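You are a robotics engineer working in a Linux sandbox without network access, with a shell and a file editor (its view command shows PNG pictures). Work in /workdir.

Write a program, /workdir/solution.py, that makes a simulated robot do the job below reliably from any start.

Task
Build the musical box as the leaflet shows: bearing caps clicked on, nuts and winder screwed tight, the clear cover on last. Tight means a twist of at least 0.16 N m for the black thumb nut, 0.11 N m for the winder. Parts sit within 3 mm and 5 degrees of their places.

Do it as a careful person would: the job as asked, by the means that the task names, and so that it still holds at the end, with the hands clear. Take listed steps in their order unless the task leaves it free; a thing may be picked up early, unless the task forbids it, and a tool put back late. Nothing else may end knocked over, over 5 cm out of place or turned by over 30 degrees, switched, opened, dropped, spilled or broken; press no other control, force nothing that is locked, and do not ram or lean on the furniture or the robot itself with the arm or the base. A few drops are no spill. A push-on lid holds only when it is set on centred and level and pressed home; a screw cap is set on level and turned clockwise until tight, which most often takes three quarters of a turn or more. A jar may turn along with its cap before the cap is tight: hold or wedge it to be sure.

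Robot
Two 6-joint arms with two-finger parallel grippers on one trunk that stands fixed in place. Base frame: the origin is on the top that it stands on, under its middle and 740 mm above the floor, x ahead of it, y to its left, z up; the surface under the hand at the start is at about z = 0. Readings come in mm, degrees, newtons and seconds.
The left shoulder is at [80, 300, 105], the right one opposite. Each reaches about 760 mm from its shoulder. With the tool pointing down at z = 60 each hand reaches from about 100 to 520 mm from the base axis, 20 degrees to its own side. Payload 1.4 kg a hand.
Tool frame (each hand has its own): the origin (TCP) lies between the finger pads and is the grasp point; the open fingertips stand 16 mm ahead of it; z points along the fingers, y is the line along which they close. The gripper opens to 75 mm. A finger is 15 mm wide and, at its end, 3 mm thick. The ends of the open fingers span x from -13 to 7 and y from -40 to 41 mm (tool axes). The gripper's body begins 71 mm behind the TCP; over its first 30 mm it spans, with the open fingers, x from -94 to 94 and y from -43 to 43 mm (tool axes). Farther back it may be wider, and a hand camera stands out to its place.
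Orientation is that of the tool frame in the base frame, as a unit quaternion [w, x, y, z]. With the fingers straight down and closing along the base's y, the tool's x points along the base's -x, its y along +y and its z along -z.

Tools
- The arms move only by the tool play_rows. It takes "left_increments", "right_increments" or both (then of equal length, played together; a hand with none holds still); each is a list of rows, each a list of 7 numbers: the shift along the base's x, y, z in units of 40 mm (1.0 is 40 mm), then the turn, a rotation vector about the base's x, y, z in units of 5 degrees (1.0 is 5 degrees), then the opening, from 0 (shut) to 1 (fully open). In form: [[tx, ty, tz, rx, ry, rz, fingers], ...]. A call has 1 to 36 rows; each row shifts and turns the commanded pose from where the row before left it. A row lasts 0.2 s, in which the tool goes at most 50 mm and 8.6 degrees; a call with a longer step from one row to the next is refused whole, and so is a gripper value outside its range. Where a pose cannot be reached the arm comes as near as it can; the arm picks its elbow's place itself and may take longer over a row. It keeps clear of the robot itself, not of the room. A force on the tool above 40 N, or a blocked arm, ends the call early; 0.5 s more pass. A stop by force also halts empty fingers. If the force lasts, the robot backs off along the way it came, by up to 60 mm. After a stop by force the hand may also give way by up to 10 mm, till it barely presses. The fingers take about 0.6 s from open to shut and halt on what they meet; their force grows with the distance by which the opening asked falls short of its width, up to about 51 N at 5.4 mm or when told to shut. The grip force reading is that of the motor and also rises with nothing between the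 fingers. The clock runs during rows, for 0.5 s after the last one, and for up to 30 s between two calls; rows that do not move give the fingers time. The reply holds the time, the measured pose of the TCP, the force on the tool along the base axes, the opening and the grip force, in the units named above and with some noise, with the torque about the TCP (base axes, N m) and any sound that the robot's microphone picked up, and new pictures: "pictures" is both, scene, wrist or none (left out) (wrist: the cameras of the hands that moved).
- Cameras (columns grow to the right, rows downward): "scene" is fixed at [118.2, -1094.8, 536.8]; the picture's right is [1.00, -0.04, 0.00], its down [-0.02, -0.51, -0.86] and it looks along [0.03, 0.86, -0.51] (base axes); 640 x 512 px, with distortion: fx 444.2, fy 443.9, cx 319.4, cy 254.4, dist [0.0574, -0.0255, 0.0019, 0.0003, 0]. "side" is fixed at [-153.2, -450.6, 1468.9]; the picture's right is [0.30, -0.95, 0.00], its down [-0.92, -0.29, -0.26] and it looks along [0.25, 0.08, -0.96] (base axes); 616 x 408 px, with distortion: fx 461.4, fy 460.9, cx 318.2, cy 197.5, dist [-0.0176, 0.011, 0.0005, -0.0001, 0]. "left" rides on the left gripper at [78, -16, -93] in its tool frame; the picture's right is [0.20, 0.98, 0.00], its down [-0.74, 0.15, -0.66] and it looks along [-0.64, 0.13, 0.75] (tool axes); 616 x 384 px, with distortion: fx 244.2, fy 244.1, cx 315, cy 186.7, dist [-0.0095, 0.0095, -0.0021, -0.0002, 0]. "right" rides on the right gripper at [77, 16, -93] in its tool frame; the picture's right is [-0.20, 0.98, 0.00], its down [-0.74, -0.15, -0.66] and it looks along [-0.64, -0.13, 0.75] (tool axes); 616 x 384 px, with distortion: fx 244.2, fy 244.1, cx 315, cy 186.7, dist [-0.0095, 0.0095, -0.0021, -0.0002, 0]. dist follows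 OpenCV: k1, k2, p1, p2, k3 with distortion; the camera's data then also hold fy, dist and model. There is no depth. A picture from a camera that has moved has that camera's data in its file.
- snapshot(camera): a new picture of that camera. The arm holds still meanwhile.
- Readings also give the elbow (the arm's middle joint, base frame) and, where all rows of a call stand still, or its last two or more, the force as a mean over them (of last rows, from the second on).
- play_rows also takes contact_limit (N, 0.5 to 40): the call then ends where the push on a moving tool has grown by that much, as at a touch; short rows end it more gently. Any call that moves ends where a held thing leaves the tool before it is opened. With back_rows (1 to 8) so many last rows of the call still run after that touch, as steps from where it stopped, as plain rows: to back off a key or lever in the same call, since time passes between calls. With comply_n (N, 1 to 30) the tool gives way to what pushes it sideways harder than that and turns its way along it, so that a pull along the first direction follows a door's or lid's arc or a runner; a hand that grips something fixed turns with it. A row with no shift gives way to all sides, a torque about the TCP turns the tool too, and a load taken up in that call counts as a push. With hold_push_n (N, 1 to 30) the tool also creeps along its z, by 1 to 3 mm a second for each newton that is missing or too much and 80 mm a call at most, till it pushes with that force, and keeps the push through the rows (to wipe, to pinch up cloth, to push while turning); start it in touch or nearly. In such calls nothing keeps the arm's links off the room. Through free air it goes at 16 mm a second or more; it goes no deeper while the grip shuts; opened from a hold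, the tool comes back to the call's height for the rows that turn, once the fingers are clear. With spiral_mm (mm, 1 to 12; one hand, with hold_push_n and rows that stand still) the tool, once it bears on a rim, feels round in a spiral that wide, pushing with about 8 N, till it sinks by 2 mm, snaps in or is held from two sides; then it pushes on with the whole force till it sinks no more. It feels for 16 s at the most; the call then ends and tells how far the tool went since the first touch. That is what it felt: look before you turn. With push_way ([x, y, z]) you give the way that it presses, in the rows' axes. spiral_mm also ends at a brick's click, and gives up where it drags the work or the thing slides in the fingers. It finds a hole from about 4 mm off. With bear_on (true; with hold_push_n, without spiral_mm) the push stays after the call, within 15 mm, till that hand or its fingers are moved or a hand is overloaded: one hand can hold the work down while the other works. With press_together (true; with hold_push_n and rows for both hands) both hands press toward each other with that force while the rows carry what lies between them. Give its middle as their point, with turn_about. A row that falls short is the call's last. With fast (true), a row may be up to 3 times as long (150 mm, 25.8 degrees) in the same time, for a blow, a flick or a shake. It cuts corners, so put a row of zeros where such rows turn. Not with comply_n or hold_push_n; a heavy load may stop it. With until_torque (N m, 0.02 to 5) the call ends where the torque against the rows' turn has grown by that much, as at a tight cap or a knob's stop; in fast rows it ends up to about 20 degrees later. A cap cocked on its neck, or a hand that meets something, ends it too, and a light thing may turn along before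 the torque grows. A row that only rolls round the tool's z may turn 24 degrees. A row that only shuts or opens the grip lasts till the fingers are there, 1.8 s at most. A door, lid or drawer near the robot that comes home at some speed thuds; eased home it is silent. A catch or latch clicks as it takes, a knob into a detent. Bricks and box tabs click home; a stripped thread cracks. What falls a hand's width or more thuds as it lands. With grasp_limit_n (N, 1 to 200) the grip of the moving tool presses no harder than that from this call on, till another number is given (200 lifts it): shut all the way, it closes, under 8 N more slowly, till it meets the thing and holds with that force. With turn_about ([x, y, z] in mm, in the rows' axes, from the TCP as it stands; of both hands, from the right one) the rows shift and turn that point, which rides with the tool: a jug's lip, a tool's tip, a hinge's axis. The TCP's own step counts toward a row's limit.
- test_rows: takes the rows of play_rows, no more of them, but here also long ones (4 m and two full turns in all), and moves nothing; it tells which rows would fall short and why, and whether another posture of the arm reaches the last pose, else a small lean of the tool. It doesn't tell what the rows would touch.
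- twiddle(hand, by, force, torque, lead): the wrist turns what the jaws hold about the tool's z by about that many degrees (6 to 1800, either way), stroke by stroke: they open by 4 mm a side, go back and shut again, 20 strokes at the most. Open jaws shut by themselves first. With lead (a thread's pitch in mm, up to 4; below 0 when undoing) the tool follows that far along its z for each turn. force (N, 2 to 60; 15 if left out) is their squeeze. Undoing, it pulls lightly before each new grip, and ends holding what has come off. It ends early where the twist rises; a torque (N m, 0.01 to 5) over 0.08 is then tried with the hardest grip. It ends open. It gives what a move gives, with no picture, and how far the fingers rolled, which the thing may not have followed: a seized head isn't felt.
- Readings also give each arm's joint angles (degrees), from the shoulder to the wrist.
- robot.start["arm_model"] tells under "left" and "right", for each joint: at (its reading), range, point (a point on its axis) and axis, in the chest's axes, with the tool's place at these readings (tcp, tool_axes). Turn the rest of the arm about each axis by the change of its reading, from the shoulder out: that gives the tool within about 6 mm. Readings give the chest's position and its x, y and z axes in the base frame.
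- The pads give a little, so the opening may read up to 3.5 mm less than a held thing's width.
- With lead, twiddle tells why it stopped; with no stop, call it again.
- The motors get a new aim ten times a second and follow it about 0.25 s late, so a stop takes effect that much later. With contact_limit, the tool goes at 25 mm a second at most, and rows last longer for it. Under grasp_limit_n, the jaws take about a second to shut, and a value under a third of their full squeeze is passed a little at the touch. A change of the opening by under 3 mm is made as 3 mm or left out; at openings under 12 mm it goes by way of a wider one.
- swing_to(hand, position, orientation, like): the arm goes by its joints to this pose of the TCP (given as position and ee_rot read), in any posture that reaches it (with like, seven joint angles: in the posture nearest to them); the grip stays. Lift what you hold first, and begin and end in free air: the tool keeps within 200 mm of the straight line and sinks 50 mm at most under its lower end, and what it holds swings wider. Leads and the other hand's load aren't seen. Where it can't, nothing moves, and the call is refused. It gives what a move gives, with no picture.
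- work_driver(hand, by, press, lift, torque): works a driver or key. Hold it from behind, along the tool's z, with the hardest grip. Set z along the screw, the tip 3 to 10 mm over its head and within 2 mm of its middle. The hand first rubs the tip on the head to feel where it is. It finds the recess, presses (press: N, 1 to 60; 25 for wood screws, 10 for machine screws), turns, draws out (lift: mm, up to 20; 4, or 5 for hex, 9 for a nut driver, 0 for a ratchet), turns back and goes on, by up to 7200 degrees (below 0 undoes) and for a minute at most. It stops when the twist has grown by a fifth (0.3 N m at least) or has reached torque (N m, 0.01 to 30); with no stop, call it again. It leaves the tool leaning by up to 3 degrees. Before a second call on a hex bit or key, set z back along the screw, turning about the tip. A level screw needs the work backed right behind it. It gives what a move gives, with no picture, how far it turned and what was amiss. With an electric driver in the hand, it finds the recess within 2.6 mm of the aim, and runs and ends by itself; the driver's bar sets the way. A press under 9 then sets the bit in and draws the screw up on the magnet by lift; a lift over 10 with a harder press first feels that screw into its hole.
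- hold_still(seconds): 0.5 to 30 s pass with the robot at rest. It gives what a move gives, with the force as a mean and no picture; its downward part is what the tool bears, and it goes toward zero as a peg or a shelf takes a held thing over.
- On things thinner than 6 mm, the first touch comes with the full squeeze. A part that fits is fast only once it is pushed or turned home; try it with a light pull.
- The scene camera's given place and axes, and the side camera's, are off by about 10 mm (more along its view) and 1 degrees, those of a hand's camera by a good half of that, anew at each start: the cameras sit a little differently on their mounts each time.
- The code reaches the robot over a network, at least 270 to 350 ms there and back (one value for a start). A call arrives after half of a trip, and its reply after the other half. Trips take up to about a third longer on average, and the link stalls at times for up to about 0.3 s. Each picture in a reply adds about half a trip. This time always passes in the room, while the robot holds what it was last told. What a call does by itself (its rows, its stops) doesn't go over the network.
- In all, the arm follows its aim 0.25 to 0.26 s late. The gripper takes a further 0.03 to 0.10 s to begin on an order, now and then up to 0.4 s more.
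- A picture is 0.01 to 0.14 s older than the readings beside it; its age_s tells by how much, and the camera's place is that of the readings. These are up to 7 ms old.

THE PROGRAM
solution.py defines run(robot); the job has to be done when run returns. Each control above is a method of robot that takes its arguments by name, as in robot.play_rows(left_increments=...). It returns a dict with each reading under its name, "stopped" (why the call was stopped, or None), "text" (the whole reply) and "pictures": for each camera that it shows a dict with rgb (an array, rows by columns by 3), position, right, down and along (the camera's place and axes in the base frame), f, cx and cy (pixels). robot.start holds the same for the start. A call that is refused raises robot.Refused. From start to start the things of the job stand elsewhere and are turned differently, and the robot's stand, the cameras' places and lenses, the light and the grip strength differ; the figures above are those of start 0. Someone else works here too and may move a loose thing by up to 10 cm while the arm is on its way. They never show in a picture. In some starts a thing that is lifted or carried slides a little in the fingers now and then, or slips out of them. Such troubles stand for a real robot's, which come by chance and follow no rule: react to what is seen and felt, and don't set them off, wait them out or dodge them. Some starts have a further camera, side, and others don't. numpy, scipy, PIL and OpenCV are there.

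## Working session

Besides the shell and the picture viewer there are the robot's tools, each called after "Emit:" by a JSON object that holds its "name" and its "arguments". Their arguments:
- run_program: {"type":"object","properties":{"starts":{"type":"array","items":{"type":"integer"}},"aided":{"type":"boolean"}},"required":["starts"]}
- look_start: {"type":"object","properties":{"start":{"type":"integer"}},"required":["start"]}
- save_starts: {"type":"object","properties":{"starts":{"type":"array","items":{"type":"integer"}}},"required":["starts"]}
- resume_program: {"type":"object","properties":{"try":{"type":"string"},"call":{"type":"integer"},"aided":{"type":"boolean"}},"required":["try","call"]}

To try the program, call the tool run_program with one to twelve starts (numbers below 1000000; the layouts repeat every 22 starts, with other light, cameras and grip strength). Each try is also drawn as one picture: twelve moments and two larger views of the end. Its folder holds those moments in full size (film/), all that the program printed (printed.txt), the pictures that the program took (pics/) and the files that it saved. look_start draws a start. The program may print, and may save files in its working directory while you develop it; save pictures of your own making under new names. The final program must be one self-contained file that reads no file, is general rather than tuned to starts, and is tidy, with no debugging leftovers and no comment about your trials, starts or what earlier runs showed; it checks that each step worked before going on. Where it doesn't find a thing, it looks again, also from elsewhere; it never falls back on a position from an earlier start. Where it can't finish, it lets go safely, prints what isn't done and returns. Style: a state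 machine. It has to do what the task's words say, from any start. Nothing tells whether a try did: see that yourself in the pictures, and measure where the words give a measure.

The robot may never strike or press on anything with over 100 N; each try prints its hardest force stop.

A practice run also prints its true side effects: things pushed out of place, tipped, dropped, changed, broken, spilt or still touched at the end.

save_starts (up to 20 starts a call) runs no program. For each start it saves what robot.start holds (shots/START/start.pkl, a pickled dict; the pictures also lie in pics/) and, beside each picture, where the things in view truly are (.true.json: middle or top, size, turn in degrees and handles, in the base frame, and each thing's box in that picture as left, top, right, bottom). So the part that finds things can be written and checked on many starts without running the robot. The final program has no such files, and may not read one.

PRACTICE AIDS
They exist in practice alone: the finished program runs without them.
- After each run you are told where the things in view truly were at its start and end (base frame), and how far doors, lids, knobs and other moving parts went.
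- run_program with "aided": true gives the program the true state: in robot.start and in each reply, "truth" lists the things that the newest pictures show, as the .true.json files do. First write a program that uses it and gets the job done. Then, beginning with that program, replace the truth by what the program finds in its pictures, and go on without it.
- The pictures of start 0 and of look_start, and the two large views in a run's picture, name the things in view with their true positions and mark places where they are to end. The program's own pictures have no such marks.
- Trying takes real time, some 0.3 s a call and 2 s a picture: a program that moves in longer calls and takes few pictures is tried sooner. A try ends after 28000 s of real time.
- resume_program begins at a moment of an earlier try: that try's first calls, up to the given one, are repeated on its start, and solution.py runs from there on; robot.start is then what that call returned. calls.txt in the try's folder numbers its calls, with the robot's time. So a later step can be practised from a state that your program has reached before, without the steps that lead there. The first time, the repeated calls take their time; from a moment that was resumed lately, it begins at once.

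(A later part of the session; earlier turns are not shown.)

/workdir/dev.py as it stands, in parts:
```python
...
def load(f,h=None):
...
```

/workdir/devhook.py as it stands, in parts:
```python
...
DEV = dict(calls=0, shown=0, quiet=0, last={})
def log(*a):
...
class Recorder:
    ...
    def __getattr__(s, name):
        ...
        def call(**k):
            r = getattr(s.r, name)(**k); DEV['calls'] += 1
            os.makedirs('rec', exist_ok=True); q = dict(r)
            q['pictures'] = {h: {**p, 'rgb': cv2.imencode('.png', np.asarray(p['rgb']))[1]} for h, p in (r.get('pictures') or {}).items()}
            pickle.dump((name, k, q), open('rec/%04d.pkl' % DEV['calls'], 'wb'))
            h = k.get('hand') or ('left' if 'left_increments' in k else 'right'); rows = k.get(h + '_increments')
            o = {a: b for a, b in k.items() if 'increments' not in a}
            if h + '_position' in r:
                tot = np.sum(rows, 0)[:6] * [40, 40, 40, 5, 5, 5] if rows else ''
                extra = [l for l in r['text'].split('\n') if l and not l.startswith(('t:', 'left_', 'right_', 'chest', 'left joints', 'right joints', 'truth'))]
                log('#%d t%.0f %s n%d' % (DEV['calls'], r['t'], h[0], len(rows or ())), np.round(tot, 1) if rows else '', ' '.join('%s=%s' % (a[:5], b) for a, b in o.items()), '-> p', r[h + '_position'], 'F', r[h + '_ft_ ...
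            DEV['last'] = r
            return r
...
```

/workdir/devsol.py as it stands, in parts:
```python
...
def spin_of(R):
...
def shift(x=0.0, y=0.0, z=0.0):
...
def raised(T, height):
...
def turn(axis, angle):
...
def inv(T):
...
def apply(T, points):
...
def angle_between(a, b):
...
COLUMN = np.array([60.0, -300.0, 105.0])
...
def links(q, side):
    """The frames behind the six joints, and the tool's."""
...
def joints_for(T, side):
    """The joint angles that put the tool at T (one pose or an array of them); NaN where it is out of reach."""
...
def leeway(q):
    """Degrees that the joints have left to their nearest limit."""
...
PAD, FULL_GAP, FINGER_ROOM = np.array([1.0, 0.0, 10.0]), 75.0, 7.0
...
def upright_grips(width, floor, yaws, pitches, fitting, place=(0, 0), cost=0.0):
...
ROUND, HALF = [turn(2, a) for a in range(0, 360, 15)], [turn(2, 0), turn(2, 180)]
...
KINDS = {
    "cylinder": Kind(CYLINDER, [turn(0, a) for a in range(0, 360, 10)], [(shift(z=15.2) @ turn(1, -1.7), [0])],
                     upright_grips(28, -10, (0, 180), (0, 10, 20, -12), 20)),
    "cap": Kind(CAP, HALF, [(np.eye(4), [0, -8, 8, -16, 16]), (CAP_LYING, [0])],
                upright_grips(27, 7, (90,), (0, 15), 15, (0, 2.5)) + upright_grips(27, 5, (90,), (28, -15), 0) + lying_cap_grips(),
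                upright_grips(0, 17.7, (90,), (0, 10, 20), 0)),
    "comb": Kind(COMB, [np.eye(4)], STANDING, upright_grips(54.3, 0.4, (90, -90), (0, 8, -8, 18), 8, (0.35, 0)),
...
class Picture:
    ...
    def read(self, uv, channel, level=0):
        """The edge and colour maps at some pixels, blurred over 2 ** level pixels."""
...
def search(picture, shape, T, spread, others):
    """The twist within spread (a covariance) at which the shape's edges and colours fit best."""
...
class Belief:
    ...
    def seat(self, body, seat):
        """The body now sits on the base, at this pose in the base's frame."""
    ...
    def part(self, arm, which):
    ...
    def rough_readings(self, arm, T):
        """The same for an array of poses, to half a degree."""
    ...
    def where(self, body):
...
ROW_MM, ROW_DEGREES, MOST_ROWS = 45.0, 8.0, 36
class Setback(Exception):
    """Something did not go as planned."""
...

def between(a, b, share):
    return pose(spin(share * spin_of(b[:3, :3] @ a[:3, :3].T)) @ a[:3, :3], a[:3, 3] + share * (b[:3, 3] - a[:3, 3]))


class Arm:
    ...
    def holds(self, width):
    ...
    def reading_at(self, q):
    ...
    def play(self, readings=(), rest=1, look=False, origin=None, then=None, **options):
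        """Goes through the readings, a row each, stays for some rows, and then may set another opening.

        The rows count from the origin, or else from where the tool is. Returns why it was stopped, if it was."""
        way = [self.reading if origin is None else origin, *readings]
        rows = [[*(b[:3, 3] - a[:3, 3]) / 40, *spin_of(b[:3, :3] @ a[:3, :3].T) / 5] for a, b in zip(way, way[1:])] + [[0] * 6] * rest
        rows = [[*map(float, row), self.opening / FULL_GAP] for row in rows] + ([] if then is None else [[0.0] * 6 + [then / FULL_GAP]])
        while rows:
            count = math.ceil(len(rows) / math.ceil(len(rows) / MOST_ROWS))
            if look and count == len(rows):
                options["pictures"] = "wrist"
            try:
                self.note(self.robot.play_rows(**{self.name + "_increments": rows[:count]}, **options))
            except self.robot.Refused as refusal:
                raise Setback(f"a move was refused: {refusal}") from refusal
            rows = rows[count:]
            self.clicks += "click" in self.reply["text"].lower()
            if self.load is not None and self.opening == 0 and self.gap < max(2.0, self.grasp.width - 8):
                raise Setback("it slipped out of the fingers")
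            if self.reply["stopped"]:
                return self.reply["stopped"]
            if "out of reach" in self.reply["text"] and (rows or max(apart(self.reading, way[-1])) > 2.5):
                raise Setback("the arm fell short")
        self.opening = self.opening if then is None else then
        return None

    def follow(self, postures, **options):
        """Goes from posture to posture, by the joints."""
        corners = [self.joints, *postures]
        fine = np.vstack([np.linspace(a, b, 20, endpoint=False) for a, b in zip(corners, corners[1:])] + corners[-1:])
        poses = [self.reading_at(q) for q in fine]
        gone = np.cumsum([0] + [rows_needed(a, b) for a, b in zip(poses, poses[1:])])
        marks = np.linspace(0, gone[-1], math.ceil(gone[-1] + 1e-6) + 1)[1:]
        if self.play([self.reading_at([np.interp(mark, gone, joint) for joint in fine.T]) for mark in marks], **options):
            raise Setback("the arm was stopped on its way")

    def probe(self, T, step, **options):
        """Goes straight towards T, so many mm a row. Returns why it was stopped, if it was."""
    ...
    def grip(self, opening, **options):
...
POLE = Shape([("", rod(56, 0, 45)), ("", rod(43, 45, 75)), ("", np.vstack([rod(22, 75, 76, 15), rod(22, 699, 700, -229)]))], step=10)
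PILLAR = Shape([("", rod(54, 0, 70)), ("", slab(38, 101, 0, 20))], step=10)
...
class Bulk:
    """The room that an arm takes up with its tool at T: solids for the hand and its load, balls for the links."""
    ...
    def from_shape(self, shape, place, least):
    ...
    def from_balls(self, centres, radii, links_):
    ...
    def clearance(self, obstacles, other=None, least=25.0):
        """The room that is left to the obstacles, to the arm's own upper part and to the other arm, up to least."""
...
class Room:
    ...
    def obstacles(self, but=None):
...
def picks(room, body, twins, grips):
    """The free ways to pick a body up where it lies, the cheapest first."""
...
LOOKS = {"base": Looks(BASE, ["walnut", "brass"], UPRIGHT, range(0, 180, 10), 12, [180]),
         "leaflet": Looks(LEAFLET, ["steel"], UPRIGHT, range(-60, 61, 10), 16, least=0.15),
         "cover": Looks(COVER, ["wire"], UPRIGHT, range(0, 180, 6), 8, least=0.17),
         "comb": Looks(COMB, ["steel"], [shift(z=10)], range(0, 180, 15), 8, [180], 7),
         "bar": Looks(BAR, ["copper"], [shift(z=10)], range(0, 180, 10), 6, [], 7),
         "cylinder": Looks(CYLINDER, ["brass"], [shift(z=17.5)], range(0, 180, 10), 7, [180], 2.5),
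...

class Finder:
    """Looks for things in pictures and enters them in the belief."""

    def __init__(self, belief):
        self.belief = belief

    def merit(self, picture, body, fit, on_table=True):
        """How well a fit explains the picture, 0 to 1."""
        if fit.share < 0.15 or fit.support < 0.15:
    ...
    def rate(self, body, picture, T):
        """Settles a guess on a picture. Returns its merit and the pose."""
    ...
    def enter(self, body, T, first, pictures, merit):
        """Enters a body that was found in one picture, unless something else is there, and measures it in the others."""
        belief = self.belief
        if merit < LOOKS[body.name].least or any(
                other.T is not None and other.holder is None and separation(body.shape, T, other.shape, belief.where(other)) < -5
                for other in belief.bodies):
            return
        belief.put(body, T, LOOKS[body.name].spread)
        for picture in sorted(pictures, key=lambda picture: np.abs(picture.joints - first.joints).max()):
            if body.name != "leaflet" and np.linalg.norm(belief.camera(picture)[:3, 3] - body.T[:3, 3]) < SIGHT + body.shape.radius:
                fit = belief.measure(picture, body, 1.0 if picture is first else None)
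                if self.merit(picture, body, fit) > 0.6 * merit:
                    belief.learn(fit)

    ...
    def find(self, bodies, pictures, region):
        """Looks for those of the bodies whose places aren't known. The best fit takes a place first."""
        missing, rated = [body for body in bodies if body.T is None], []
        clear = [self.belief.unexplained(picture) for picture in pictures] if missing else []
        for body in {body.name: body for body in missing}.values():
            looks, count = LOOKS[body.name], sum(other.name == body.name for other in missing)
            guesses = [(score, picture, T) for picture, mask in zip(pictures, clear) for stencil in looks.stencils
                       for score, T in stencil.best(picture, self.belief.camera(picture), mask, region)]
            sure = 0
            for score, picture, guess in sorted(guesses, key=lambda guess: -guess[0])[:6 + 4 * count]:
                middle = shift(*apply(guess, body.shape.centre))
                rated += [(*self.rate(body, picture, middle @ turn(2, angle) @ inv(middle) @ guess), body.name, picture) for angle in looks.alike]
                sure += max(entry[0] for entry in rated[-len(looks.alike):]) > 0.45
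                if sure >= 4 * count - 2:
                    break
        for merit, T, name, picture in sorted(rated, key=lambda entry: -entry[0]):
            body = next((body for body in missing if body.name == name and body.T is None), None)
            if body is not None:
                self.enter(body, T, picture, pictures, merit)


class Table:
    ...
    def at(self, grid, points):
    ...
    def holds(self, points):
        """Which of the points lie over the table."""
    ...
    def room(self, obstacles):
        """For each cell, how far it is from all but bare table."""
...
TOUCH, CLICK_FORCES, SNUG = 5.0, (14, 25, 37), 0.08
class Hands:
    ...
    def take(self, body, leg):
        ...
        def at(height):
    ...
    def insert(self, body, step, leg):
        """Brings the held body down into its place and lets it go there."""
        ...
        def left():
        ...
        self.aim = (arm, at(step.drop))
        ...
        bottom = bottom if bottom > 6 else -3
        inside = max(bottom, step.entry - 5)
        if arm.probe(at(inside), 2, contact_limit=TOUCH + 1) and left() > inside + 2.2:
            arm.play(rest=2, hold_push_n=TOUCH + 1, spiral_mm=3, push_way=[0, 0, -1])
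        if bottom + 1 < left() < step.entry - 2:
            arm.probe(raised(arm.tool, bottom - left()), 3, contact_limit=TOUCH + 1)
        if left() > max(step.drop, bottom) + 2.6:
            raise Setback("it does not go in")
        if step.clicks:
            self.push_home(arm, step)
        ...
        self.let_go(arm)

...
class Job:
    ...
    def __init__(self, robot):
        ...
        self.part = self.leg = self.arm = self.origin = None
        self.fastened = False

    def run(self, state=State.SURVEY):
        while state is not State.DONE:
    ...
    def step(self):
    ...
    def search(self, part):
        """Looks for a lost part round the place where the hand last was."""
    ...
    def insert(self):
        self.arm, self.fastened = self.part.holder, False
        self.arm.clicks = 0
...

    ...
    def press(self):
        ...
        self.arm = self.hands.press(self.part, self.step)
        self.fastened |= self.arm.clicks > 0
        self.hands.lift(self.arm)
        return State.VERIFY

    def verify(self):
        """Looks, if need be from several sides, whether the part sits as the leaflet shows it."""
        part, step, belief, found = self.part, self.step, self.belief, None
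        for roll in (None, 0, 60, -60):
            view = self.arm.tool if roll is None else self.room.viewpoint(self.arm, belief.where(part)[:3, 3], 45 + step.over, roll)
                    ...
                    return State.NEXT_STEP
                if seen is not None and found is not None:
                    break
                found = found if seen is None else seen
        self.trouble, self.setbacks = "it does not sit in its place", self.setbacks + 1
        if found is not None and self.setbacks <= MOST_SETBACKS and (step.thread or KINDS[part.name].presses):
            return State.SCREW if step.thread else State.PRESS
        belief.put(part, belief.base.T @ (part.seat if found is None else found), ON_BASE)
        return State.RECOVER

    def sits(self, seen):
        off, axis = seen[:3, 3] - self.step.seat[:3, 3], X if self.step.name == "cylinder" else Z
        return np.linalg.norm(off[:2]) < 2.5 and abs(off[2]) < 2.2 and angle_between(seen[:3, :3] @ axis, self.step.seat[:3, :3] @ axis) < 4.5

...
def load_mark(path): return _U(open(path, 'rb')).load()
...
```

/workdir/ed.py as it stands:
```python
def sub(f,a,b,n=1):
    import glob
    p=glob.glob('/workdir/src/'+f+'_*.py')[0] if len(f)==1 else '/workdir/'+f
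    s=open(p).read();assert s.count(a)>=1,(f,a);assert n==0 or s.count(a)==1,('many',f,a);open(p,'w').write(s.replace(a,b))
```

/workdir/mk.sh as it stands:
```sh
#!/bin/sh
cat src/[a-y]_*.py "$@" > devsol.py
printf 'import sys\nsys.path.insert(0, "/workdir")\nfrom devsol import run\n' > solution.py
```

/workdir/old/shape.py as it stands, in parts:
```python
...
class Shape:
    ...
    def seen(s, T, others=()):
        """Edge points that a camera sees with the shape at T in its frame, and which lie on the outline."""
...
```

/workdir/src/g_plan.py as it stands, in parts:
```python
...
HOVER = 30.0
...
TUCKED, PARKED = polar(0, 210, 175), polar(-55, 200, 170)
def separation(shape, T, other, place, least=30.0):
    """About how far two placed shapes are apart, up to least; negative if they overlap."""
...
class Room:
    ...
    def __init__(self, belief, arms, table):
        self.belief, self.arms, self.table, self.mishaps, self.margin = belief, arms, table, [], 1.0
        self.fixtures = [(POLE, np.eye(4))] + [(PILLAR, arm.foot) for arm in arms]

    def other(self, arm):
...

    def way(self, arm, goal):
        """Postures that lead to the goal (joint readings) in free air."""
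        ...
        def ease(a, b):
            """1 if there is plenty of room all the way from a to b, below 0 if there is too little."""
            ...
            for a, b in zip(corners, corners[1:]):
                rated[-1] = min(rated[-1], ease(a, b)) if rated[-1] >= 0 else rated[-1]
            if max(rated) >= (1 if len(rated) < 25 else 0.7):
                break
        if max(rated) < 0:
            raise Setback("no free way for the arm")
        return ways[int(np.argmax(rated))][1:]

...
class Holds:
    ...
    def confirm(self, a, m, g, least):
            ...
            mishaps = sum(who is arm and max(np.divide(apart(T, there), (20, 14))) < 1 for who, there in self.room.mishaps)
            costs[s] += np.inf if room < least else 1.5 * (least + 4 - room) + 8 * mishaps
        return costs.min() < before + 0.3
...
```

```bash
cd /workdir; ./mk.sh devhook.py; cat > t22.py <<'E'
import re,pickle,types
exec(open('devsol.py').read().split('# ---- development hooks')[0])
out=pickle.load(open('runs/016_start1/tests.pkl','rb'))
arm=types.SimpleNamespace(side=1)
fix=[(POLE,np.eye(4)),(PILLAR,shift(*COLUMN[:2]))]
rows=[]
for tag,P,text in out:
    m=re.search(r'\(row (\d+): ([^;]*)',text)
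    first=int(m.group(1))-1 if m else None
    c=[Bulk(arm,T,41).clearance(fix,least=60) for T in P]
    if first is None: print(tag,'free; min model %.0f'%min(c)) if min(c)<0 else 0; continue
    T=P[first];q=joints_for(T,1);b=Bulk(arm,T,41)
    parts=[b.from_balls(b.centres[b.UPPER_ARM],b.RADII[b.UPPER_ARM],b.WRIST),b.from_shape(*fix[0],60),b.from_shape(*fix[1],60)]
    print(tag,'row',first,'r%.0f'%np.linalg.norm(T[:2,3]-COLUMN[:2]),m.group(2)[:28] if 'body' not in m.group(2) else '','model %.0f'%c[first],np.round(parts),np.round(q).astype(int))
E
python t22.py
```

```text
('in', 20, -25, -135) row 7 r200  model 4 [16. 60.  4.] [-72 -23 156  41  66 104]
('in', 20, -25, -105) row 15 r160  model 12 [41. 60. 12.] [-79 -10 148  53  67  64]
('in', 20, -25, -75) row 22 r125  model 13 [26. 60. 13.] [-75  -3 142  60  74  38]
('in', 20, -25, -45) row 25 r110  model -5 [-5. 60. 18.] [-63   2 138  63  81  21]
('in', 20, -25, -15) row 29 r90  model -13 [-13.  60.   5.] [-48   1 139  65  87   6]
('in', 20, -25, 15) row 24 r115  model 6 [ 6. 60. 25.] [-33   7 133  65  93  -7]
('in', 20, -25, 45) row 25 r110  model -5 [-5. 60. 27.] [-17   2 138  63  99 -21]
('in', 20, -25, 75) row 27 r100  model 3 [ 3. 60.  9.] [  0  -7 146  62 104 -33]
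('in', 20, -25, 105) row 24 r115  model 7 [11. 60.  7.] [ 11 -17 153  59 110 -51]
('in', 20, -25, 135) row 18 r145  model -12 [-12.  60.  -1.] [  9 -34 161  55 115 -85]
('in', 20, 0, -135) row 0 r125  model -7 [-7. 60. -5.] [-58 -40 154  65  90 117]
('in', 20, 0, -105) row 18 r145  model 25 [32. 60. 25.] [-58 -27 149  58  90  87]
('in', 20, 0, -75) row 22 r125  model 19 [20. 60. 19.] [-57 -26 149  57  90  58]
('in', 20, 0, -45) row 23 r120  model -0 [-0. 60. 17.] [-52 -23 147  56  90  33]
('in', 20, 0, -15) row 21 r130  model -21 [-21.  60.  25.] [-44 -18 144  54  90  11]
('in', 20, 0, 15) row 15 r160  model 5 [ 5. 60. 27.] [-37 -10 138  52  90 -12]
('in', 20, 0, 45) row 23 r120  model -0 [-0. 60. 18.] [-28 -23 147  56  90 -33]
('in', 20, 0, 75) row 23 r120  model 13 [15. 60. 13.] [-22 -27 149  58  90 -57]
('in', 20, 0, 105) row 21 r130  model 22 [23. 60. 22.] [-20 -31 151  60  90 -85]
('in', 20, 0, 135) row 0 r125  model -7 [-7. 60. -5.] [ -22  -40  154   65   90 -117]
('in', 20, 20, -105) row 21 r130  model 22 [27. 60. 22.] [-34 -26 148  66 109 113]
('in', 20, 20, -75) row 21 r130  model 22 [24. 60. 22.] [-33 -32 151  59 110  81]
('in', 20, 20, -45) row 22 r125  model -8 [-8. 60. -5.] [-35 -40 154  53 105  49]
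('in', 20, 20, -15) row 14 r165  model -13 [-13.  60.  -9.] [-38 -31 151  41  96  16]
('in', 20, 20, 15) row 8 r195  model 7 [14. 60.  7.] [-41 -22 147  37  85 -15]
('in', 20, 20, 45) row 25 r110  model -18 [-18.  60.  -7.] [-46 -45 155  57  75 -50]
('in', 20, 20, 75) row 22 r125  model 17 [19. 60. 17.] [-47 -34 151  60  70 -82]
('in', 20, 20, 105) row 21 r130  model 22 [27. 60. 22.] [ -46  -26  148   66   71 -113]
('in', 20, 44, -45) row 20 r135  model -7 [-7. 60. -2.] [ -2 -43 159  57 134  80]
('in', 20, 44, -15) row 16 r155  model -36 [-35.  60. -36.] [-24 -66 166  40 111  24]
('in', 20, 44, 15) row 2 r225  model -1 [24. 60. -1.] [-49 -37 162  14  74 -17]
('in', 20, 44, 45) row 7 r200  model -4 [27. 60. -4.] [-63 -28 155  33  50 -60]
('in', 20, 44, 75) row 18 r145  model 13 [32. 60. 13.] [ -73  -16  148   65   49 -115]
('in', 60, -25, -135) row 13 r170  model 20 [23. 60. 20.] [-80 -34 151  61  65  95]
('in', 60, -25, -105) row 21 r130  model 26 [28. 60. 26.] [-86 -20 145  69  69  56]
('in', 60, -25, -75) row 24 r115  model 21 [21. 60. 28.] [-77 -10 138  72  75  36]
('in', 60, -25, -45) row 26 r105  model -0 [-0. 60. 20.] [-63  -4 134  74  81  20]
('in', 60, -25, -15) row 27 r100  model -1 [-1. 60. 24.] [-48  -2 131  75  87   6]
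('in', 60, -25, 15) row 28 r95  model -4 [-4. 60. 24.] [-32  -3 132  75  93  -6]
('in', 60, -25, 45) row 29 r90  model -9 [-9. 60. 10.] [-15  -7 136  75  98 -18]
('in', 60, -25, 75) row 25 r110  model 16 [16. 60. 25.] [ -2 -11 139  72 105 -35]
('in', 60, -25, 105) row 22 r125  model 21 [24. 60. 21.] [  8 -21 145  70 111 -55]
('in', 60, -25, 135) row 12 r175  model 23 [25. 60. 23.] [ -1 -33 151  59 115 -97]
('in', 60, 0, -135) row 0 r125  model -7 [-7. 60. 21.] [-58 -41 146  75  90 117]
('in', 60, 0, -105) row 21 r130  model 29 [29. 60. 35.] [-60 -33 143  70  90  85]
('in', 60, 0, -75) row 23 r120  model 21 [21. 60. 28.] [-58 -30 141  69  90  57]
('in', 60, 0, -45) row 26 r105  model -5 [-5. 60. 22.] [-53 -30 141  68  90  32]
('in', 60, 0, -15) row 26 r105  model -23 [-23.  60.  23.] [-44 -27 140  67  90  11]
('in', 60, 0, 15) row 18 r145  model 7 [ 7. 60. 55.] [-37 -17 134  63  90 -12]
('in', 60, 0, 45) row 26 r105  model -5 [-5. 60. 22.] [-27 -30 141  68  90 -32]
('in', 60, 0, 75) row 23 r120  model 21 [21. 60. 28.] [-22 -30 141  69  90 -57]
('in', 60, 0, 105) row 21 r130  model 29 [29. 60. 35.] [-20 -33 143  70  90 -85]
('in', 60, 0, 135) row 0 r125  model -7 [-7. 60. 21.] [ -22  -41  146   75   90 -117]
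('in', 60, 20, -105) row 23 r120  model 22 [22. 60. 32.] [-33 -31 141  78 109 113]
('in', 60, 20, -75) row 21 r130  model 27 [27. 60. 32.] [-33 -34 142  69 110  81]
('in', 60, 20, -45) row 24 r115  model -7 [-7. 60. 22.] [-34 -44 146  65 105  49]
('in', 60, 20, -15) row 17 r150  model -26 [-26.  60.  29.] [-38 -38 144  54  96  16]
('in', 60, 20, 15) row 10 r185  model -1 [-1. 60. 28.] [-41 -28 140  48  84 -15]
('in', 60, 20, 45) row 23 r120  model -3 [-3. 60. 26.] [-46 -43 146  64  75 -49]
('in', 60, 20, 75) row 21 r130  model 27 [27. 60. 32.] [-47 -34 142  69  70 -81]
('in', 60, 20, 105) row 23 r120  model 22 [22. 60. 31.] [ -47  -31  141   78   71 -113]
('in', 60, 44, -45) row 20 r135  model -3 [-3. 60. -0.] [ -2 -44 150  67 134  80]
('in', 60, 44, -15) row 10 r185  model -18 [-18.  60. -15.] [-28 -54 156  37 108  20]
('in', 60, 44, 15) row 5 r210  model 5 [ 5. 60.  5.] [-50 -46 155  30  73 -18]
('in', 60, 44, 45) row 21 r130  model -7 [-7. 60. -3.] [-80 -45 151  69  46 -83]
('in', 110, -25, -135) row 13 r170  model 25 [25. 60. 31.] [-80 -36 140  73  65  95]
('in', 110, -25, -105) row 24 r115  model 23 [23. 60. 35.] [-91 -26 136  85  70  51]
('in', 110, -25, -75) row 27 r100  model 22 [22. 60. 24.] [-80 -16 131  86  76  33]
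('in', 110, -25, 75) row 27 r100  model 22 [22. 60. 24.] [  0 -16 131  86 104 -33]
('in', 110, -25, 105) row 25 r110  model 19 [19. 60. 31.] [ 13 -26 137  86 110 -50]
('in', 110, -25, 135) row 13 r170  model 25 [25. 60. 32.] [  0 -36 140  73 115 -95]
('in', 110, 0, -105) row 25 r110  model 20 [20. 60. 32.] [-63 -38 133  85  90  82]
('in', 110, 0, -75) row 26 r105  model 25 [25. 60. 27.] [-60 -34 132  82  90  55]
('in', 110, 0, -45) row 28 r95  model 6 [ 6. 60. 23.] [-54 -32 131  81  90  31]
('in', 110, 0, -15) row 34 r65  model -17 [-17.  60.  23.] [-46 -38 133  84  90   9]
('in', 110, 0, 15) row 29 r90  model -5 [-5. 60. 26.] [-35 -32 131  81  90 -10]
('in', 110, 0, 45) row 28 r95  model 6 [ 6. 60. 23.] [-26 -32 131  81  90 -31]
('in', 110, 0, 75) row 26 r105  model 25 [25. 60. 27.] [-20 -34 132  82  90 -55]
('in', 110, 0, 105) row 25 r110  model 20 [20. 60. 32.] [-17 -38 133  85  90 -82]
('in', 110, 20, -75) row 26 r105  model 19 [19. 60. 28.] [-32 -40 133  85 110  83]
('in', 110, 20, -45) row 29 r90  model 8 [ 8. 60. 22.] [-32 -48 135  81 106  51]
('in', 110, 20, -15) row 35 r60  model -28 [-28.  60.  22.] [-35 -59 137  83  97  19]
('in', 110, 20, 15) row 18 r145  model 2 [ 2. 60. 60.] [-42 -38 133  66  84 -16]
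('in', 110, 20, 45) row 29 r90  model 8 [ 8. 60. 22.] [-48 -48 135  81  74 -51]
('in', 110, 20, 75) row 25 r110  model 19 [19. 60. 31.] [-48 -39 132  84  70 -83]
('in', 110, 44, -45) free; min model -6
('in', 110, 44, -15) row 13 r170  model -27 [-27.  60.  27.] [-26 -56 145  51 109  21]
('in', 110, 44, 15) row 5 r210  model 11 [11. 60. 31.] [-50 -46 143  41  73 -18]
('in', 110, 44, 45) free; min model -6
('az', 20, 140, 4, 0) row 0 r140  model -17 [-17.  60.  21.] [ 40 -19 144  51  90   0]
('az', 20, 140, 4, 80) row 2 r140  model 20 [36. 60. 20.] [ 58 -25 148  56  86 -68]
('az', 20, 140, 4, -80) row 7 r140  model 12 [36. 53. 12.] [ 49 -25 148  56  94  68]
('az', 20, 140, 30, 0) row 0 r140  model -34 [-34.  60. -29.] [ 40 -54 160  44  90   0]
('az', 20, 140, 30, 60) row 3 r140  model 16 [16. 60. 18.] [ 31 -34 153  55  61 -77]
('az', 20, 140, 30, -60) row 6 r140  model 16 [16. 60. 17.] [ 76 -34 153  55 119  77]
('az', 20, 200, 4, 0) row 15 r200  model -4 [37. -4. 41.] [ 85  -5 133  47  90   0]
('az', 20, 200, 4, 80) row 14 r200  model -4 [82. -4. 52.] [ 91 -10 137  51  86 -71]
('az', 20, 200, 4, -80) row 21 r200  model 10 [82. 10. 50.] [ 94 -10 137  51  94  71]
('az', 20, 200, 30, 0) row 0 r200  model 6 [17. 60.  6.] [ 40 -32 154  28  90   0]
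('az', 20, 260, 4, 0) row 15 r260  model -4 [91. -4. 60.] [ 85   8 120  48  90   0]
('az', 20, 260, 4, 80) row 13 r260  model -5 [124.  -5.  60.] [ 86   4 125  50  86 -73]
('az', 20, 260, 4, -80) row 14 r260  model -18 [124. -18.  60.] [ 75   4 125  50  94  73]
('az', 20, 260, 30, 0) row 15 r260  model 5 [77.  5. 27.] [ 85 -15 145  20  90   0]
('az', 20, 260, 30, 60) row 18 r260  model -18 [109. -18.  60.] [ 85  -5 134  39  62 -66]
('az', 20, 260, 30, -60) row 15 r260  model -13 [109. -13.  60.] [ 94  -5 134  39 118  66]
('az', 20, 330, 4, 0) row 15 r330  model 2 [142.   2.  60.] [ 85  22 102  52  90   0]
('az', 20, 330, 4, 80) row 13 r330  model -6 [153.  -6.  60.] [ 84  18 108  53  86 -75]
('az', 20, 330, 4, -80) row 18 r330  model -25 [153. -25.  60.] [ 89  18 108  53  94  75]
('az', 20, 330, 30, 0) row 14 r330  model 8 [146.   8.  60.] [ 82   1 131  18  90   0]
('az', 20, 330, 30, 60) row 15 r330  model 3 [142.   3.  60.] [ 78  10 119  39  63 -64]
('az', 20, 330, 30, -60) row 10 r330  model -10 [142. -10.  60.] [ 77  10 119  39 117  64]
('az', 100, 140, 30, 0) row 0 r140  model -20 [-20.  60.  44.] [ 40 -52 141  60  90   0]
('az', 100, 200, 4, 0) row 18 r200  model -7 [51. -7. 60.] [ 94 -10 119  67  90   0]
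('az', 100, 200, 4, -80) row 26 r200  model 2 [106.   2.  60.] [109 -14 122  71  94  71]
('az', 100, 260, 4, 0) row 17 r260  model 0 [83.  0. 60.] [ 91   4 106  66  90   0]
('az', 100, 260, 4, 80) row 16 r260  model -21 [133. -21.  60.] [ 95  -1 111  69  86 -73]
('az', 100, 260, 4, -80) row 18 r260  model -8 [133.  -8.  60.] [ 87  -1 111  69  94  73]
('az', 100, 260, 30, 0) row 17 r260  model 8 [67.  8. 60.] [ 91 -21 129  41  90   0]
('az', 100, 260, 30, 60) row 20 r260  model -20 [117. -20.  60.] [ 91 -10 120  59  62 -66]
('az', 100, 260, 30, -60) row 17 r260  model -2 [117.  -2.  60.] [100 -10 120  59 118  66]
('az', 100, 330, 4, 0) row 17 r330  model 1 [122.   1.  60.] [91 19 88 69 90  0]
('az', 100, 330, 4, 80) row 15 r330  model -14 [144. -14.  60.] [ 90  14  94  71  86 -75]
('az', 100, 330, 4, -80) row 17 r330  model -19 [144. -19.  60.] [86 14 94 71 94 75]
('az', 100, 330, 30, 0) row 17 r330  model -3 [136.  -3.  60.] [ 91  -5 117  38  90   0]
('az', 100, 330, 30, 60) row 17 r330  model -3 [146.  -3.  60.] [ 84   5 106  57  63 -64]
('az', 100, 330, 30, -60) row 12 r330  model -12 [146. -12.  60.] [ 83   5 106  57 117  64]
('az', 170, 200, 4, 0) row 23 r200  model 1 [57.  1. 60.] [109  -9 102  83  90   0]
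('az', 170, 260, 4, 0) row 19 r260  model -4 [77. -4. 60.] [97  4 90 82 90  0]
('az', 170, 260, 4, 80) row 18 r260  model -21 [132. -21.  60.] [101  -1  94  85  86 -73]
('az', 170, 260, 4, -80) row 21 r260  model -10 [132. -10.  60.] [96 -1 94 85 94 73]
('az', 170, 260, 30, 0) row 20 r260  model -7 [90. -7. 60.] [100 -20 113  57  90   0]
('az', 170, 260, 30, 60) row 22 r260  model -20 [130. -20.  60.] [ 97  -9 103  74  62 -66]
('az', 170, 260, 30, -60) row 19 r260  model 4 [130.   4.  60.] [106  -9 103  74 118  66]
('az', 170, 330, 4, 0) row 19 r330  model -4 [98. -4. 60.] [97 20 70 86 90  0]
('az', 170, 330, 30, 0) row 18 r330  model 8 [136.   8.  60.] [ 94  -5 101  53  90   0]
('az', 170, 330, 30, 60) row 19 r330  model -14 [140. -14.  60.] [ 90   5  89  73  63 -64]
('az', 170, 330, 30, -60) row 14 r330  model -19 [140. -19.  60.] [ 89   5  89  73 117  64]
```

```bash
cd /workdir; cat > t23.py <<'E'
import re,pickle,types
exec(open('devsol.py').read().split('# ---- development hooks')[0])
from scipy.optimize import least_squares,minimize
out=pickle.load(open('runs/016_start1/tests.pkl','rb'))
D=[]
for tag,P,text in out:
    m=re.search(r'\(row (\d+): ([^;]*)',text)
    if not m: continue
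    f=int(m.group(1))-1
    if f==0 or 'body' not in m.group(2) or (tag[0]=='az' and tag[2]>140): continue
    if tag[0]=='az': continue
    T=between(P[f-1],P[f],.5);q=joints_for(T,1);D.append((tag,T,links(q,1)))
print(len(D))
def boxd(p,lo,hi):
    d=np.maximum(lo-p,p-hi);return np.linalg.norm(np.maximum(d,0),axis=-1)+np.minimum(d.max(-1),0)
def model(x,T,F):
    # obstacles as balls: shoulder pair, upper arm, pillar
    sh=apply(F[0],[(x[0],x[1],x[2]),(x[0],-x[1],x[2])]);ua=np.linspace(F[1][:3,3],F[2][:3,3],14)
    pil=np.array([(60,-300,z) for z in np.linspace(0,x[5],6)])
    C=np.vstack([sh,ua,pil]);R=np.r_[x[3],x[3],[x[4]]*14,[x[6]]*6];p=apply(inv(T),C)
    palm=boxd(p,np.array([-94,-x[7],-100]),np.array([x[8],x[7],-x[9]]))-R
    cam=np.linalg.norm(p-x[10:13],axis=1)-R-x[13]
    fin=boxd(p,np.array([-40,-x[14],-60]),np.array([7,x[14],0]))-R
    a=[palm.min(),cam.min(),fin.min()];k=int(np.argmin(a));return min(a),k,int(np.argmin([palm,cam,fin][k]))
x0=np.array([20,20,0,45,32,40,58,48,17,61,77,16,-100,25,35.])
def res(x): return np.r_[[model(x,T,F)[0] for _,T,F in D],(x-x0)*.05]
best=None
rng=np.random.default_rng(0)
for i in range(6):
    r=least_squares(res,x0+rng.normal(0,8,len(x0))*(i>0),loss='soft_l1',f_scale=3)
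    if best is None or r.cost<best.cost: best=r
    print(r.cost,np.round(r.x))
x=best.x
for tag,T,F in D:
    m=model(x,T,F)
    if abs(m[0])>5: print(tag,np.round(m))
print(np.std(res(x)[:len(D)]))
E
timeout 550 python t23.py
```

```text
83
801.0326703559189 [  26.    2.   -3.   40.   40.   25.   82.   63.   -2.   55.   78.   21.
 -107.   21.   45.]
810.3229438214966 [  21.   -0.   -5.   46.   41.   28.   81.   63.   -3.   55.   78.   21.
 -107.   20.   44.]
797.9251911571209 [  29.   -3.   -0.   36.   39.   28.   80.   64.   -1.   56.   77.   21.
 -109.   22.   45.]
805.6180323309966 [   5.   19.    7.   39.   44.   27.   81.   65.   -3.   57.   79.   20.
 -114.   19.   45.]
808.7091305061588 [  32.   -1.    3.   35.   40.   21.   83.   61.   -2.   49.   76.   20.
 -109.   22.   44.]
810.4088135823704 [  10.   14.    2.   40.   44.   26.   82.   65.   -3.   58.   79.   20.
 -113.   19.   45.]
('in', 20, -25, -135) [ 6.  0. 21.]
('in', 20, -25, -105) [18.  0. 21.]
('in', 20, -25, 75) [-23.   2.  20.]
('in', 20, -25, 105) [-19.   0.  21.]
('in', 20, -25, 135) [-39.   0.  21.]
('in', 20, 0, -105) [12.  0. 21.]
('in', 20, 0, -45) [10.  2. 20.]
('in', 20, 20, 45) [-8.  0.  1.]
('in', 20, 20, 75) [-5.  0.  0.]
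('in', 20, 44, -45) [-11.   0.   0.]
('in', 20, 44, -15) [-35.   1.  21.]
('in', 20, 44, 45) [22.  1. 21.]
('in', 20, 44, 75) [ 5.  0. 21.]
('in', 60, -25, -135) [-7.  0.  0.]
('in', 60, -25, -15) [11.  1.  6.]
('in', 60, -25, 15) [-7.  1.  6.]
('in', 60, -25, 45) [-9.  1.  6.]
('in', 60, 20, 45) [7. 1. 0.]
('in', 110, -25, -105) [7. 2. 1.]
('in', 110, 0, -15) [-6.  2.  0.]
('in', 110, 0, 15) [-9.  1.  7.]
('in', 110, 20, -15) [-11.   2.   0.]
8.352031969903338
```

```bash
cd /workdir; cp -r src old/src_1530; head -22 src/a_*.py; cat mock.py | head -120
```

```text
import enum
import itertools
import math

import cv2
import numpy as np
from scipy.spatial import ConvexHull
from scipy.spatial.transform import Rotation

# ---------------------------------------------------------------- geometry (mm, degrees)

X, Y, Z = np.eye(3)
DOWN = np.diag([-1.0, 1.0, -1.0])


def spin(vector):
    return Rotation.from_rotvec(np.asarray(vector, float), degrees=True).as_matrix()


def spin_of(R):
    return Rotation.from_matrix(R).as_rotvec(degrees=True)

# kinematic mock: catches plain errors and checks the clearance along all ways
import sys,os,pickle,numpy as np
os.chdir('/workdir');sys.path.insert(0,'/workdir');os.environ['MODS']='abc'
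exec(open('hz.py').read());_tp,_tb=true_parts,true_base
from devsol import *
DEV['mock']=1
class Mock:
    Refused=RuntimeError
    def __init__(m,s):
        m.start=pickle.load(open(f'/workdir/shots/{s}/start.pkl','rb'));m.r=dict(m.start);m.T={};m.turned=0;m.worst={}
        for h in('left','right'):
            w,x,y,z=m.r[h+'_ee_rot'];m.T[h]=pose(Rotation.from_quat([x,y,z,w]).as_matrix(),m.r[h+'_position'])
    def play_rows(m,**k):
        r=m.r=dict(m.r);r['stopped']=None;r['pictures']={};r['text']='';job=DEV['job'];st=DEV['state']
        for h in('left','right'):
            arm=job.arms[h=='left'];rows=k.get(h+'_increments',());assert len(rows)<=36
            for row in rows:
                f=3 if k.get('fast') else 1
                assert np.linalg.norm(row[:3])<=1.25*f and np.linalg.norm(row[3:6])*5<=8.6*f and 0<=row[6]<=1,row
                T=pose(spin(np.array(row[3:6])*5)@m.T[h][:3,:3],m.T[h][:3,3]+np.array(row[:3])*40);r['t']+=.2
                if 'contact_limit' in k and row[2]<0:
                    b=Bulk(arm,T,arm.gap,arm.load);hit=b.height()<-.3
                    if st in('insert','press') and arm.load: hit=(T@arm.load.T)[2,3]<job.step.seat[2,3]+(5 if job.step.thread else -.5)
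                    if hit:
                        r['stopped']='force'
                        if k['contact_limit']>10: r['text']='click'
                        break
                if 'until_torque' in k:
                    if m.turned>900: r['stopped']='torque';break
                    m.turned+=abs(row[5])*5
                if st!='screw': m.turned=0
                m.T[h]=T;w=0
                if st in('grasp','set_down','insert','plan','recover'): w=arm.grasp.width if arm.load else job.leg.grip.width
                if st=='screw': w=KINDS[job.step.name].grips[0].width
                if st=='hand_over': w=arm.grasp.width if arm.load else 31.6
                r[h+'_finger_gap']=max(w,row[6]*75) if row[6]==0 else row[6]*75
                r[h+'_position']=T[:3,3].round(2).tolist();r[h+'_ee_rot']=np.roll(Rotation.from_matrix(T[:3,:3]).as_quat(),1)
                q=joints_for(T,arm.side);assert leeway(q)>-.5,(st,q)
                if len(rows)>4 and not k.keys()&{'contact_limit','until_torque','fast'} and job.belief.base.T is not None:
                    o=job.room.other(arm);c=Bulk(arm,T,arm.gap,arm.load).clearance(job.room.obstacles(),job.room.bulk(o,o.joints))
                    if c<2: m.worst[DEV['calls']+1]=min(m.worst.get(DEV['calls']+1,9),round(c))
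        r['t']+=.9;return r
_way=Room.way
def way(self,arm,goal):
    try: return _way(self,arm,goal)
    except Setback:
        o=self.other(arm)
        for q in(arm.joints,goal):
            b=self.bulk(arm,q);print('  q',q,'h %.0f'%b.height(),'self %.0f'%b.clearance([]),'other %.0f'%b.clearance([],self.bulk(o,o.joints)),[(i,round(c)) for i,x in enumerate(self.obstacles()) for c in[b.from_shape(*x,25)] if c<20])
        raise
Room.way=way
def survey(job):
    B=job.belief;Z6=np.zeros((6,6));DEV['job']=job;DEV['state']='survey';B.put(B.base,_tb(s),Z6);B.put(job.leaflet,B.base.T@shift(248,-200),Z6);job.leaflet.shape=LEAFLET_WALL;job.room.fixtures.append((NEIGHBOURS,B.base.T.copy()))
    tp=_tp(s)
    for k,T in tp: B.put(next(b for b in job.parts if b.name==k and b.T is None),T,Z6)
    d=dict(tp);B.put(job.comb_rest,d['comb']@shift(20,0,-14),Z6)
    if d['cylinder'][2,3]>19.5: B.put(job.cylinder_rest,flat(*d['cylinder'][:2,3],0,bearing(d['cylinder'][:,0])),Z6)
    TB=job.eyes.table;p=TB.points;TB.bare.flat[(p[:,0]>-30)&(p[:,0]<500)&(p[:,1]>B.base.T[1,3]-490)&(p[:,1]<150)]=1
    for sh,T in job.room.obstacles(): TB.bare.flat[sh.distance(apply(inv(T),p+4*Z))<8]=0
    for a in job.arms[::-1]: job.sweep(a)
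    return State.CALIBRATE
Job.survey=survey;Eyes.look=lambda *a:None
for n in('see_base','see_load','see_lying','see_around','watch','find'): setattr(Eyes,n,lambda *a:True)
Eyes.inspect=lambda e,p,b:DEV['job'].step.seat
Belief.feel=lambda *a:None
import hashlib
for s in map(int,sys.argv[1:]):
    _T=true_parts;os.chdir('/workdir');tp_=_tp(s);_tp0=_tp;_tp=lambda s,v=tp_:v
    os.makedirs(f'/tmp/mock_start{s}',exist_ok=True);os.chdir(f'/tmp/mock_start{s}');os.system('rm -rf log.txt fit rec');DEV['calls']=0
    t=time.time();m=Mock(s);run(m);print(s,'calls',DEV['calls'],'t %.0f'%DEV['last']['t'],'cpu %.0f'%(time.time()-t),'tight',m.worst,flush=True);_tp=_tp0
```

```bash
cd /workdir; cat > p1.py <<'E'
from ed import sub
sub('a','import math\n','import math\nimport re\n')
# arm
sub('f','''        way = [self.reading if origin is None else origin, *readings]
        rows = [[*(b[:3, 3] - a[:3, 3]) / 40, *spin_of(b[:3, :3] @ a[:3, :3].T) / 5] for a, b in zip(way, way[1:])] + [[0] * 6] * rest
        rows = [[*map(float, row), self.opening / FULL_GAP] for row in rows] + ([] if then is None else [[0.0] * 6 + [then / FULL_GAP]])
''','''        way = [self.reading if origin is None else origin, *readings]
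        rows = rows_along(way + way[-1:] * rest, self.opening) + ([] if then is None else rows_along(way[-1:] * 2, then))
''')
sub('f','''def between(a, b, share):''','''def rows_along(way, opening):
    return [np.r_[(b[:3, 3] - a[:3, 3]) / 40, spin_of(b[:3, :3] @ a[:3, :3].T) / 5, opening / FULL_GAP].round(6).tolist()
            for a, b in zip(way, way[1:])]


def between(a, b, share):''')
sub('f','''self.clicks += "click" in self.reply["text"].lower()''','''self.clicks += bool(re.search("heard:.*(snap|click)", self.reply["text"]))''')
sub('f','''    def follow(self, postures, **options):
        """Goes from posture to posture, by the joints."""
''','''    def readings_through(self, postures):
        """A reading for each row of a way that goes from posture to posture by the joints."""
''')
sub('f','''        if self.play([self.reading_at([np.interp(mark, gone, joint) for joint in fine.T]) for mark in marks], **options):
            raise Setback("the arm was stopped on its way")
''','''        return [self.reading_at([np.interp(mark, gone, joint) for joint in fine.T]) for mark in marks]

    def follow(self, postures, **options):
        if self.play(self.readings_through(postures), **options):
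            raise Setback("the arm was stopped on its way")

    def keeps_off_body(self, readings, last=MOST_ROWS):
        """Asks the robot whether the last so many rows of a way keep clear of its own body."""
        way = [self.reading, *readings[::-math.ceil(len(readings) / MOST_ROWS)][::-1]]
        try:
            answer = self.robot.test_rows(**{self.name + "_increments": rows_along(way, self.opening)})["text"]
        except self.robot.Refused:
            return True
        short = re.search(r"short: row ([\\d, ]+).*robot's body", answer)
        return not short or int(short[1].split(",")[-1]) < len(way) - last
''')
# planner
sub('g','''        self.fixtures = [(POLE, np.eye(4))] + [(PILLAR, arm.foot) for arm in arms]
''','''        self.trunk = [(POLE, np.eye(4))] + [(PILLAR, arm.foot) for arm in arms]
        self.fixtures = list(self.trunk)
''')
sub('g','''    def way(self, arm, goal):''','''    def near_body(self, arm, readings):
        """Whether the hand comes so near the robot itself that only the robot can tell if it may."""
        return any(Bulk(arm, T, arm.gap).clearance(self.trunk, least=32) < 32 for T in readings)

    def may_reach(self, arm, T):
        """Whether the robot lets the tool come down to T."""
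        low, high = (self.belief.rough_readings(arm, raised(T, height)) for height in (-3, HOVER))
        return (min(leeway(low), leeway(high)) < 0 or not self.near_body(arm, [T])
                or arm.keeps_off_body(arm.readings_through([np.r_[high[0], TUCKED[1:]], high]) + [arm.reading_at(low)], 2))

    def way(self, arm, goal):''')
sub('g','''                rated[-1] = min(rated[-1], ease(a, b)) if rated[-1] >= 0 else rated[-1]
''','''                rated[-1] = min(rated[-1], ease(a, b)) if rated[-1] >= 0 else rated[-1]
            if rated[-1] >= max([0, *rated[:-1]]):
                readings = arm.readings_through(corners[1:])
                if self.near_body(arm, readings) and not arm.keeps_off_body(readings):
                    rated[-1] = -1
''')
sub('g','''costs[s] += np.inf if room < least else''','''costs[s] += np.inf if room < least or not self.room.may_reach(arm, T) else''')
# finder
sub('h','''        if merit < LOOKS[body.name].least or any(
                other.T is not None and other.holder is None and separation(body.shape, T, other.shape, belief.where(other)) < -5
                for other in belief.bodies):
            return
''','''        if merit < LOOKS[body.name].least or any(
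                other.T is not None and other.holder is None and coincide(body.shape, T, other.shape, belief.where(other))
                for other in belief.bodies):
            return
''')
sub('h','''class Finder:''','''def coincide(shape, T, other, place):
    """Whether two placed shapes claim the same spot."""
    distance = np.linalg.norm(apply(T, shape.centre) - apply(place, other.centre))
    return distance < (shape.radius if shape is other else 10) or separation(shape, T, other, place) < -5


class Finder:''')
sub('h','''            sure = 0
            for score, picture, guess in sorted(guesses, key=lambda guess: -guess[0])[:6 + 4 * count]:
                middle = shift(*apply(guess, body.shape.centre))
                rated += [(*self.rate(body, picture, middle @ turn(2, angle) @ inv(middle) @ guess), body.name, picture) for angle in looks.alike]
                sure += max(entry[0] for entry in rated[-len(looks.alike):]) > 0.45
                if sure >= 4 * count - 2:
                    break
''','''            good, sure, tries = [], [], 6 + 4 * count
            for _, picture, guess in sorted(guesses, key=lambda guess: -guess[0]):
                middle = apply(guess, body.shape.centre)
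                if tries and len(sure) < count and all(np.linalg.norm(middle - place) > body.shape.radius for place in sure):
                    turned = [shift(*middle) @ turn(2, angle) @ shift(*-middle) @ guess for angle in looks.alike]
                    fits, tries = [(*self.rate(body, picture, T), body.name, picture) for T in turned], tries - 1
                    rated += fits
                    if max(fit[0] for fit in fits) > looks.least + 0.15:
                        (sure if any(np.linalg.norm(middle - place) < body.shape.radius for place in good) else good).append(middle)
''')
# hands
sub('j','''        inside = max(bottom, step.entry - 5)
        if arm.probe(at(inside), 2, contact_limit=TOUCH + 1) and left() > inside + 2.2:
            arm.play(rest=2, hold_push_n=TOUCH + 1, spiral_mm=3, push_way=[0, 0, -1])
        if bottom + 1 < left() < step.entry - 2:
            arm.probe(raised(arm.tool, bottom - left()), 3, contact_limit=TOUCH + 1)
        if left() > max(step.drop, bottom) + 2.6:
            raise Setback("it does not go in")
''','''        inside, enough = max(bottom, step.entry - 5), step.drop + 2.6
        caught = arm.probe(at(inside), 2, contact_limit=TOUCH + 1) and left() > inside + 2.2
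        for _ in range(3):
            if caught:
                before = left()
                arm.play(rest=2, hold_push_n=TOUCH + 1, spiral_mm=3, push_way=[0, 0, -1])
                if left() > before - 1.5:
                    break
            if left() > max(bottom, 0) + 1.5:
                caught = arm.probe(raised(arm.tool, bottom - left()), 3, contact_limit=TOUCH + 1)
            if left() < enough:
                break
        if left() > enough:
            raise Setback("it does not go in")
''')
sub('c','''upright_grips(0, 17.7, (90,), (0, 10, 20), 0))''','''upright_grips(0, 17.7, (90,), (0, 10, 20), 0, (0, 3.5)))''')
# job
sub('k','''        self.fastened |= self.arm.clicks > 0
        self.hands.lift''','''        self.fastened |= self.arm.clicks > 0 or self.pressed
        self.pressed = True
        self.hands.lift''')
sub('k','''        self.fastened = False

''','''        self.fastened = self.pressed = False

''')
sub('k','''self.arm, self.fastened = self.part.holder, False''','''self.arm, self.fastened, self.pressed = self.part.holder, False, False''')
sub('k','''        part, step, belief, found = self.part, self.step, self.belief, None
        for roll in (None, 0, 60, -60):''','''        part, step, belief, amiss = self.part, self.step, self.belief, []
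        for roll in (None, 0, 60, -60, 30):''')
sub('k','''                if seen is not None and found is not None:
                    break
                found = found if seen is None else seen
        self.trouble, self.setbacks = "it does not sit in its place", self.setbacks + 1
        if found is not None and self.setbacks''','''                amiss += [] if seen is None else [seen]
                if len(amiss) == 3:
                    break
        self.trouble, self.setbacks = "it does not sit in its place", self.setbacks + 1
        if amiss and self.setbacks''')
sub('k','''(part.seat if found is None else found)''','''(amiss[-1] if amiss else part.seat)''')
sub('k','''< 2.5 and abs(off[2]) < 2.2 and angle_between(seen[:3, :3] @ axis, self.step.seat[:3, :3] @ axis) < 4.5''','''< 2.5 and abs(off[2]) < 3 and angle_between(seen[:3, :3] @ axis, self.step.seat[:3, :3] @ axis) < 5''')
sub('mock.py','''    def play_rows(m,**k):''','''    def test_rows(m,**k): m.tests=getattr(m,'tests',0)+1;return dict(text='fine')
    def play_rows(m,**k):''')
sub('mock.py',"""if k['contact_limit']>10: r['text']='click'""","""if k['contact_limit']>10: r['text']='heard: snap'""")
sub('mock.py',"""'tight',m.worst,""","""'tight',m.worst,'tests',getattr(m,'tests',0),""")
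sub('devhook.py','''            r = getattr(s.r, name)(**k); DEV['calls'] += 1
''','''            r = getattr(s.r, name)(**k); DEV['calls'] += 1
            if name == 'test_rows':
                if 'short' in r['text']: log('#%d test' % DEV['calls'], len(list(k.values())[0]), r['text'][:200])
                return r
''')
E
python p1.py; echo '{}' > dev.json; ./mk.sh devhook.py; cat runs/016_start1/calls.txt | head -5; (python mock.py 19 5 > /tmp/m1.txt 2>&1 &  python mock.py 1 8 > /tmp/m2.txt 2>&1; wait); cat /tmp/m1.txt /tmp/m2.txt
```

```text
1 2.2 s play_rows
2 2.6 s test_rows
3 3.0 s test_rows
4 3.4 s test_rows
5 3.9 s test_rows
The musical box is built.
19 calls 578 t 624 cpu 63 tight {} tests 319
The musical box is built.
5 calls 756 t 695 cpu 82 tight {} tests 470
The musical box is built.
1 calls 636 t 763 cpu 77 tight {} tests 315
The musical box is built.
8 calls 731 t 671 cpu 80 tight {} tests 451
```

```bash
cd /workdir; cat > p2.py <<'E'
from ed import sub
sub('g','''costs[s] += np.inf if room < least or not self.room.may_reach(arm, T) else''','''costs[s] += np.inf if room < least else''')
sub('g','''        return costs.min() < before + 0.3
''','''        return costs.min() < before + 0.3

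    def allowed(self, a, m, g):
        """Tells if the robot itself allows the cheapest twin turn of a hold."""
        s = np.argmin(self.costs[a, m, g])
        if not self.room.may_reach(self.room.arms[a], self.tools[m, g, s]):
            self.costs[a, m, g, s] = np.inf
        return self.costs[a, m, g, s] < np.inf
''')
sub('g','''and np.argmin(take.costs[a, 0, g]) == s:''','''and np.argmin(take.costs[a, 0, g]) == s and take.allowed(a, 0, g):''')
sub('g','''            m, sound, self.legs = here, True, []
''','''            m, sound, self.legs, used = here, True, [], []
''')
sub('g','''                m, hold = end, None
            if sound:
''','''                used += [(put, a, end, g)] + ([] if hold else [(take, a, m, g)])
                m, hold = end, None
            if sound and all(holds.allowed(*index) for holds, *index in used):
''')
E
python p2.py;  ./mk.sh devhook.py;  (python mock.py 19 5 > /tmp/m1.txt 2>&1 &  python mock.py 1 8 > /tmp/m2.txt 2>&1; wait); cat /tmp/m1.txt /tmp/m2.txt
cat > t24.py <<'E'
import sys,os
sys.path.insert(0,'/workdir');os.chdir('/tmp')
from devsol import *
job=load_mark('/workdir/runs/015_start0/marks/0078_press.pkl')
job.room.trunk=job.room.fixtures[:3];job.room.may_reach=lambda *a:True
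b=job.part;b.T=job.belief.where(b)
for l,_ in zip(picks(job.room,b,HALF,KINDS['cap'].presses),range(4)): print(l.arm.name,KINDS['cap'].presses.index(l.grip),Bulk(l.arm,b.T@l.twin@l.grip.tool,14).clearance(job.room.obstacles(b)))
for g in KINDS['cap'].presses: print([Bulk(job.arms[0],b.T@t@g.tool,14).clearance(job.room.obstacles(b)) for t in HALF])
E
python t24.py
```

```text
The musical box is built.
19 calls 301 t 624 cpu 49 tight {} tests 42
The musical box is built.
5 calls 338 t 695 cpu 75 tight {} tests 52
The musical box is built.
1 calls 379 t 763 cpu 65 tight {} tests 58
The musical box is built.
8 calls 331 t 671 cpu 74 tight {} tests 51
right 1 3.5076866149902344
right 2 3.6912331581115723
right 0 3.0616836547851562
[3.0616836547851562, -1.8209114074707031]
[3.5076866149902344, -2.1478919982910156]
[3.6912331581115723, -1.5538339614868164]
```

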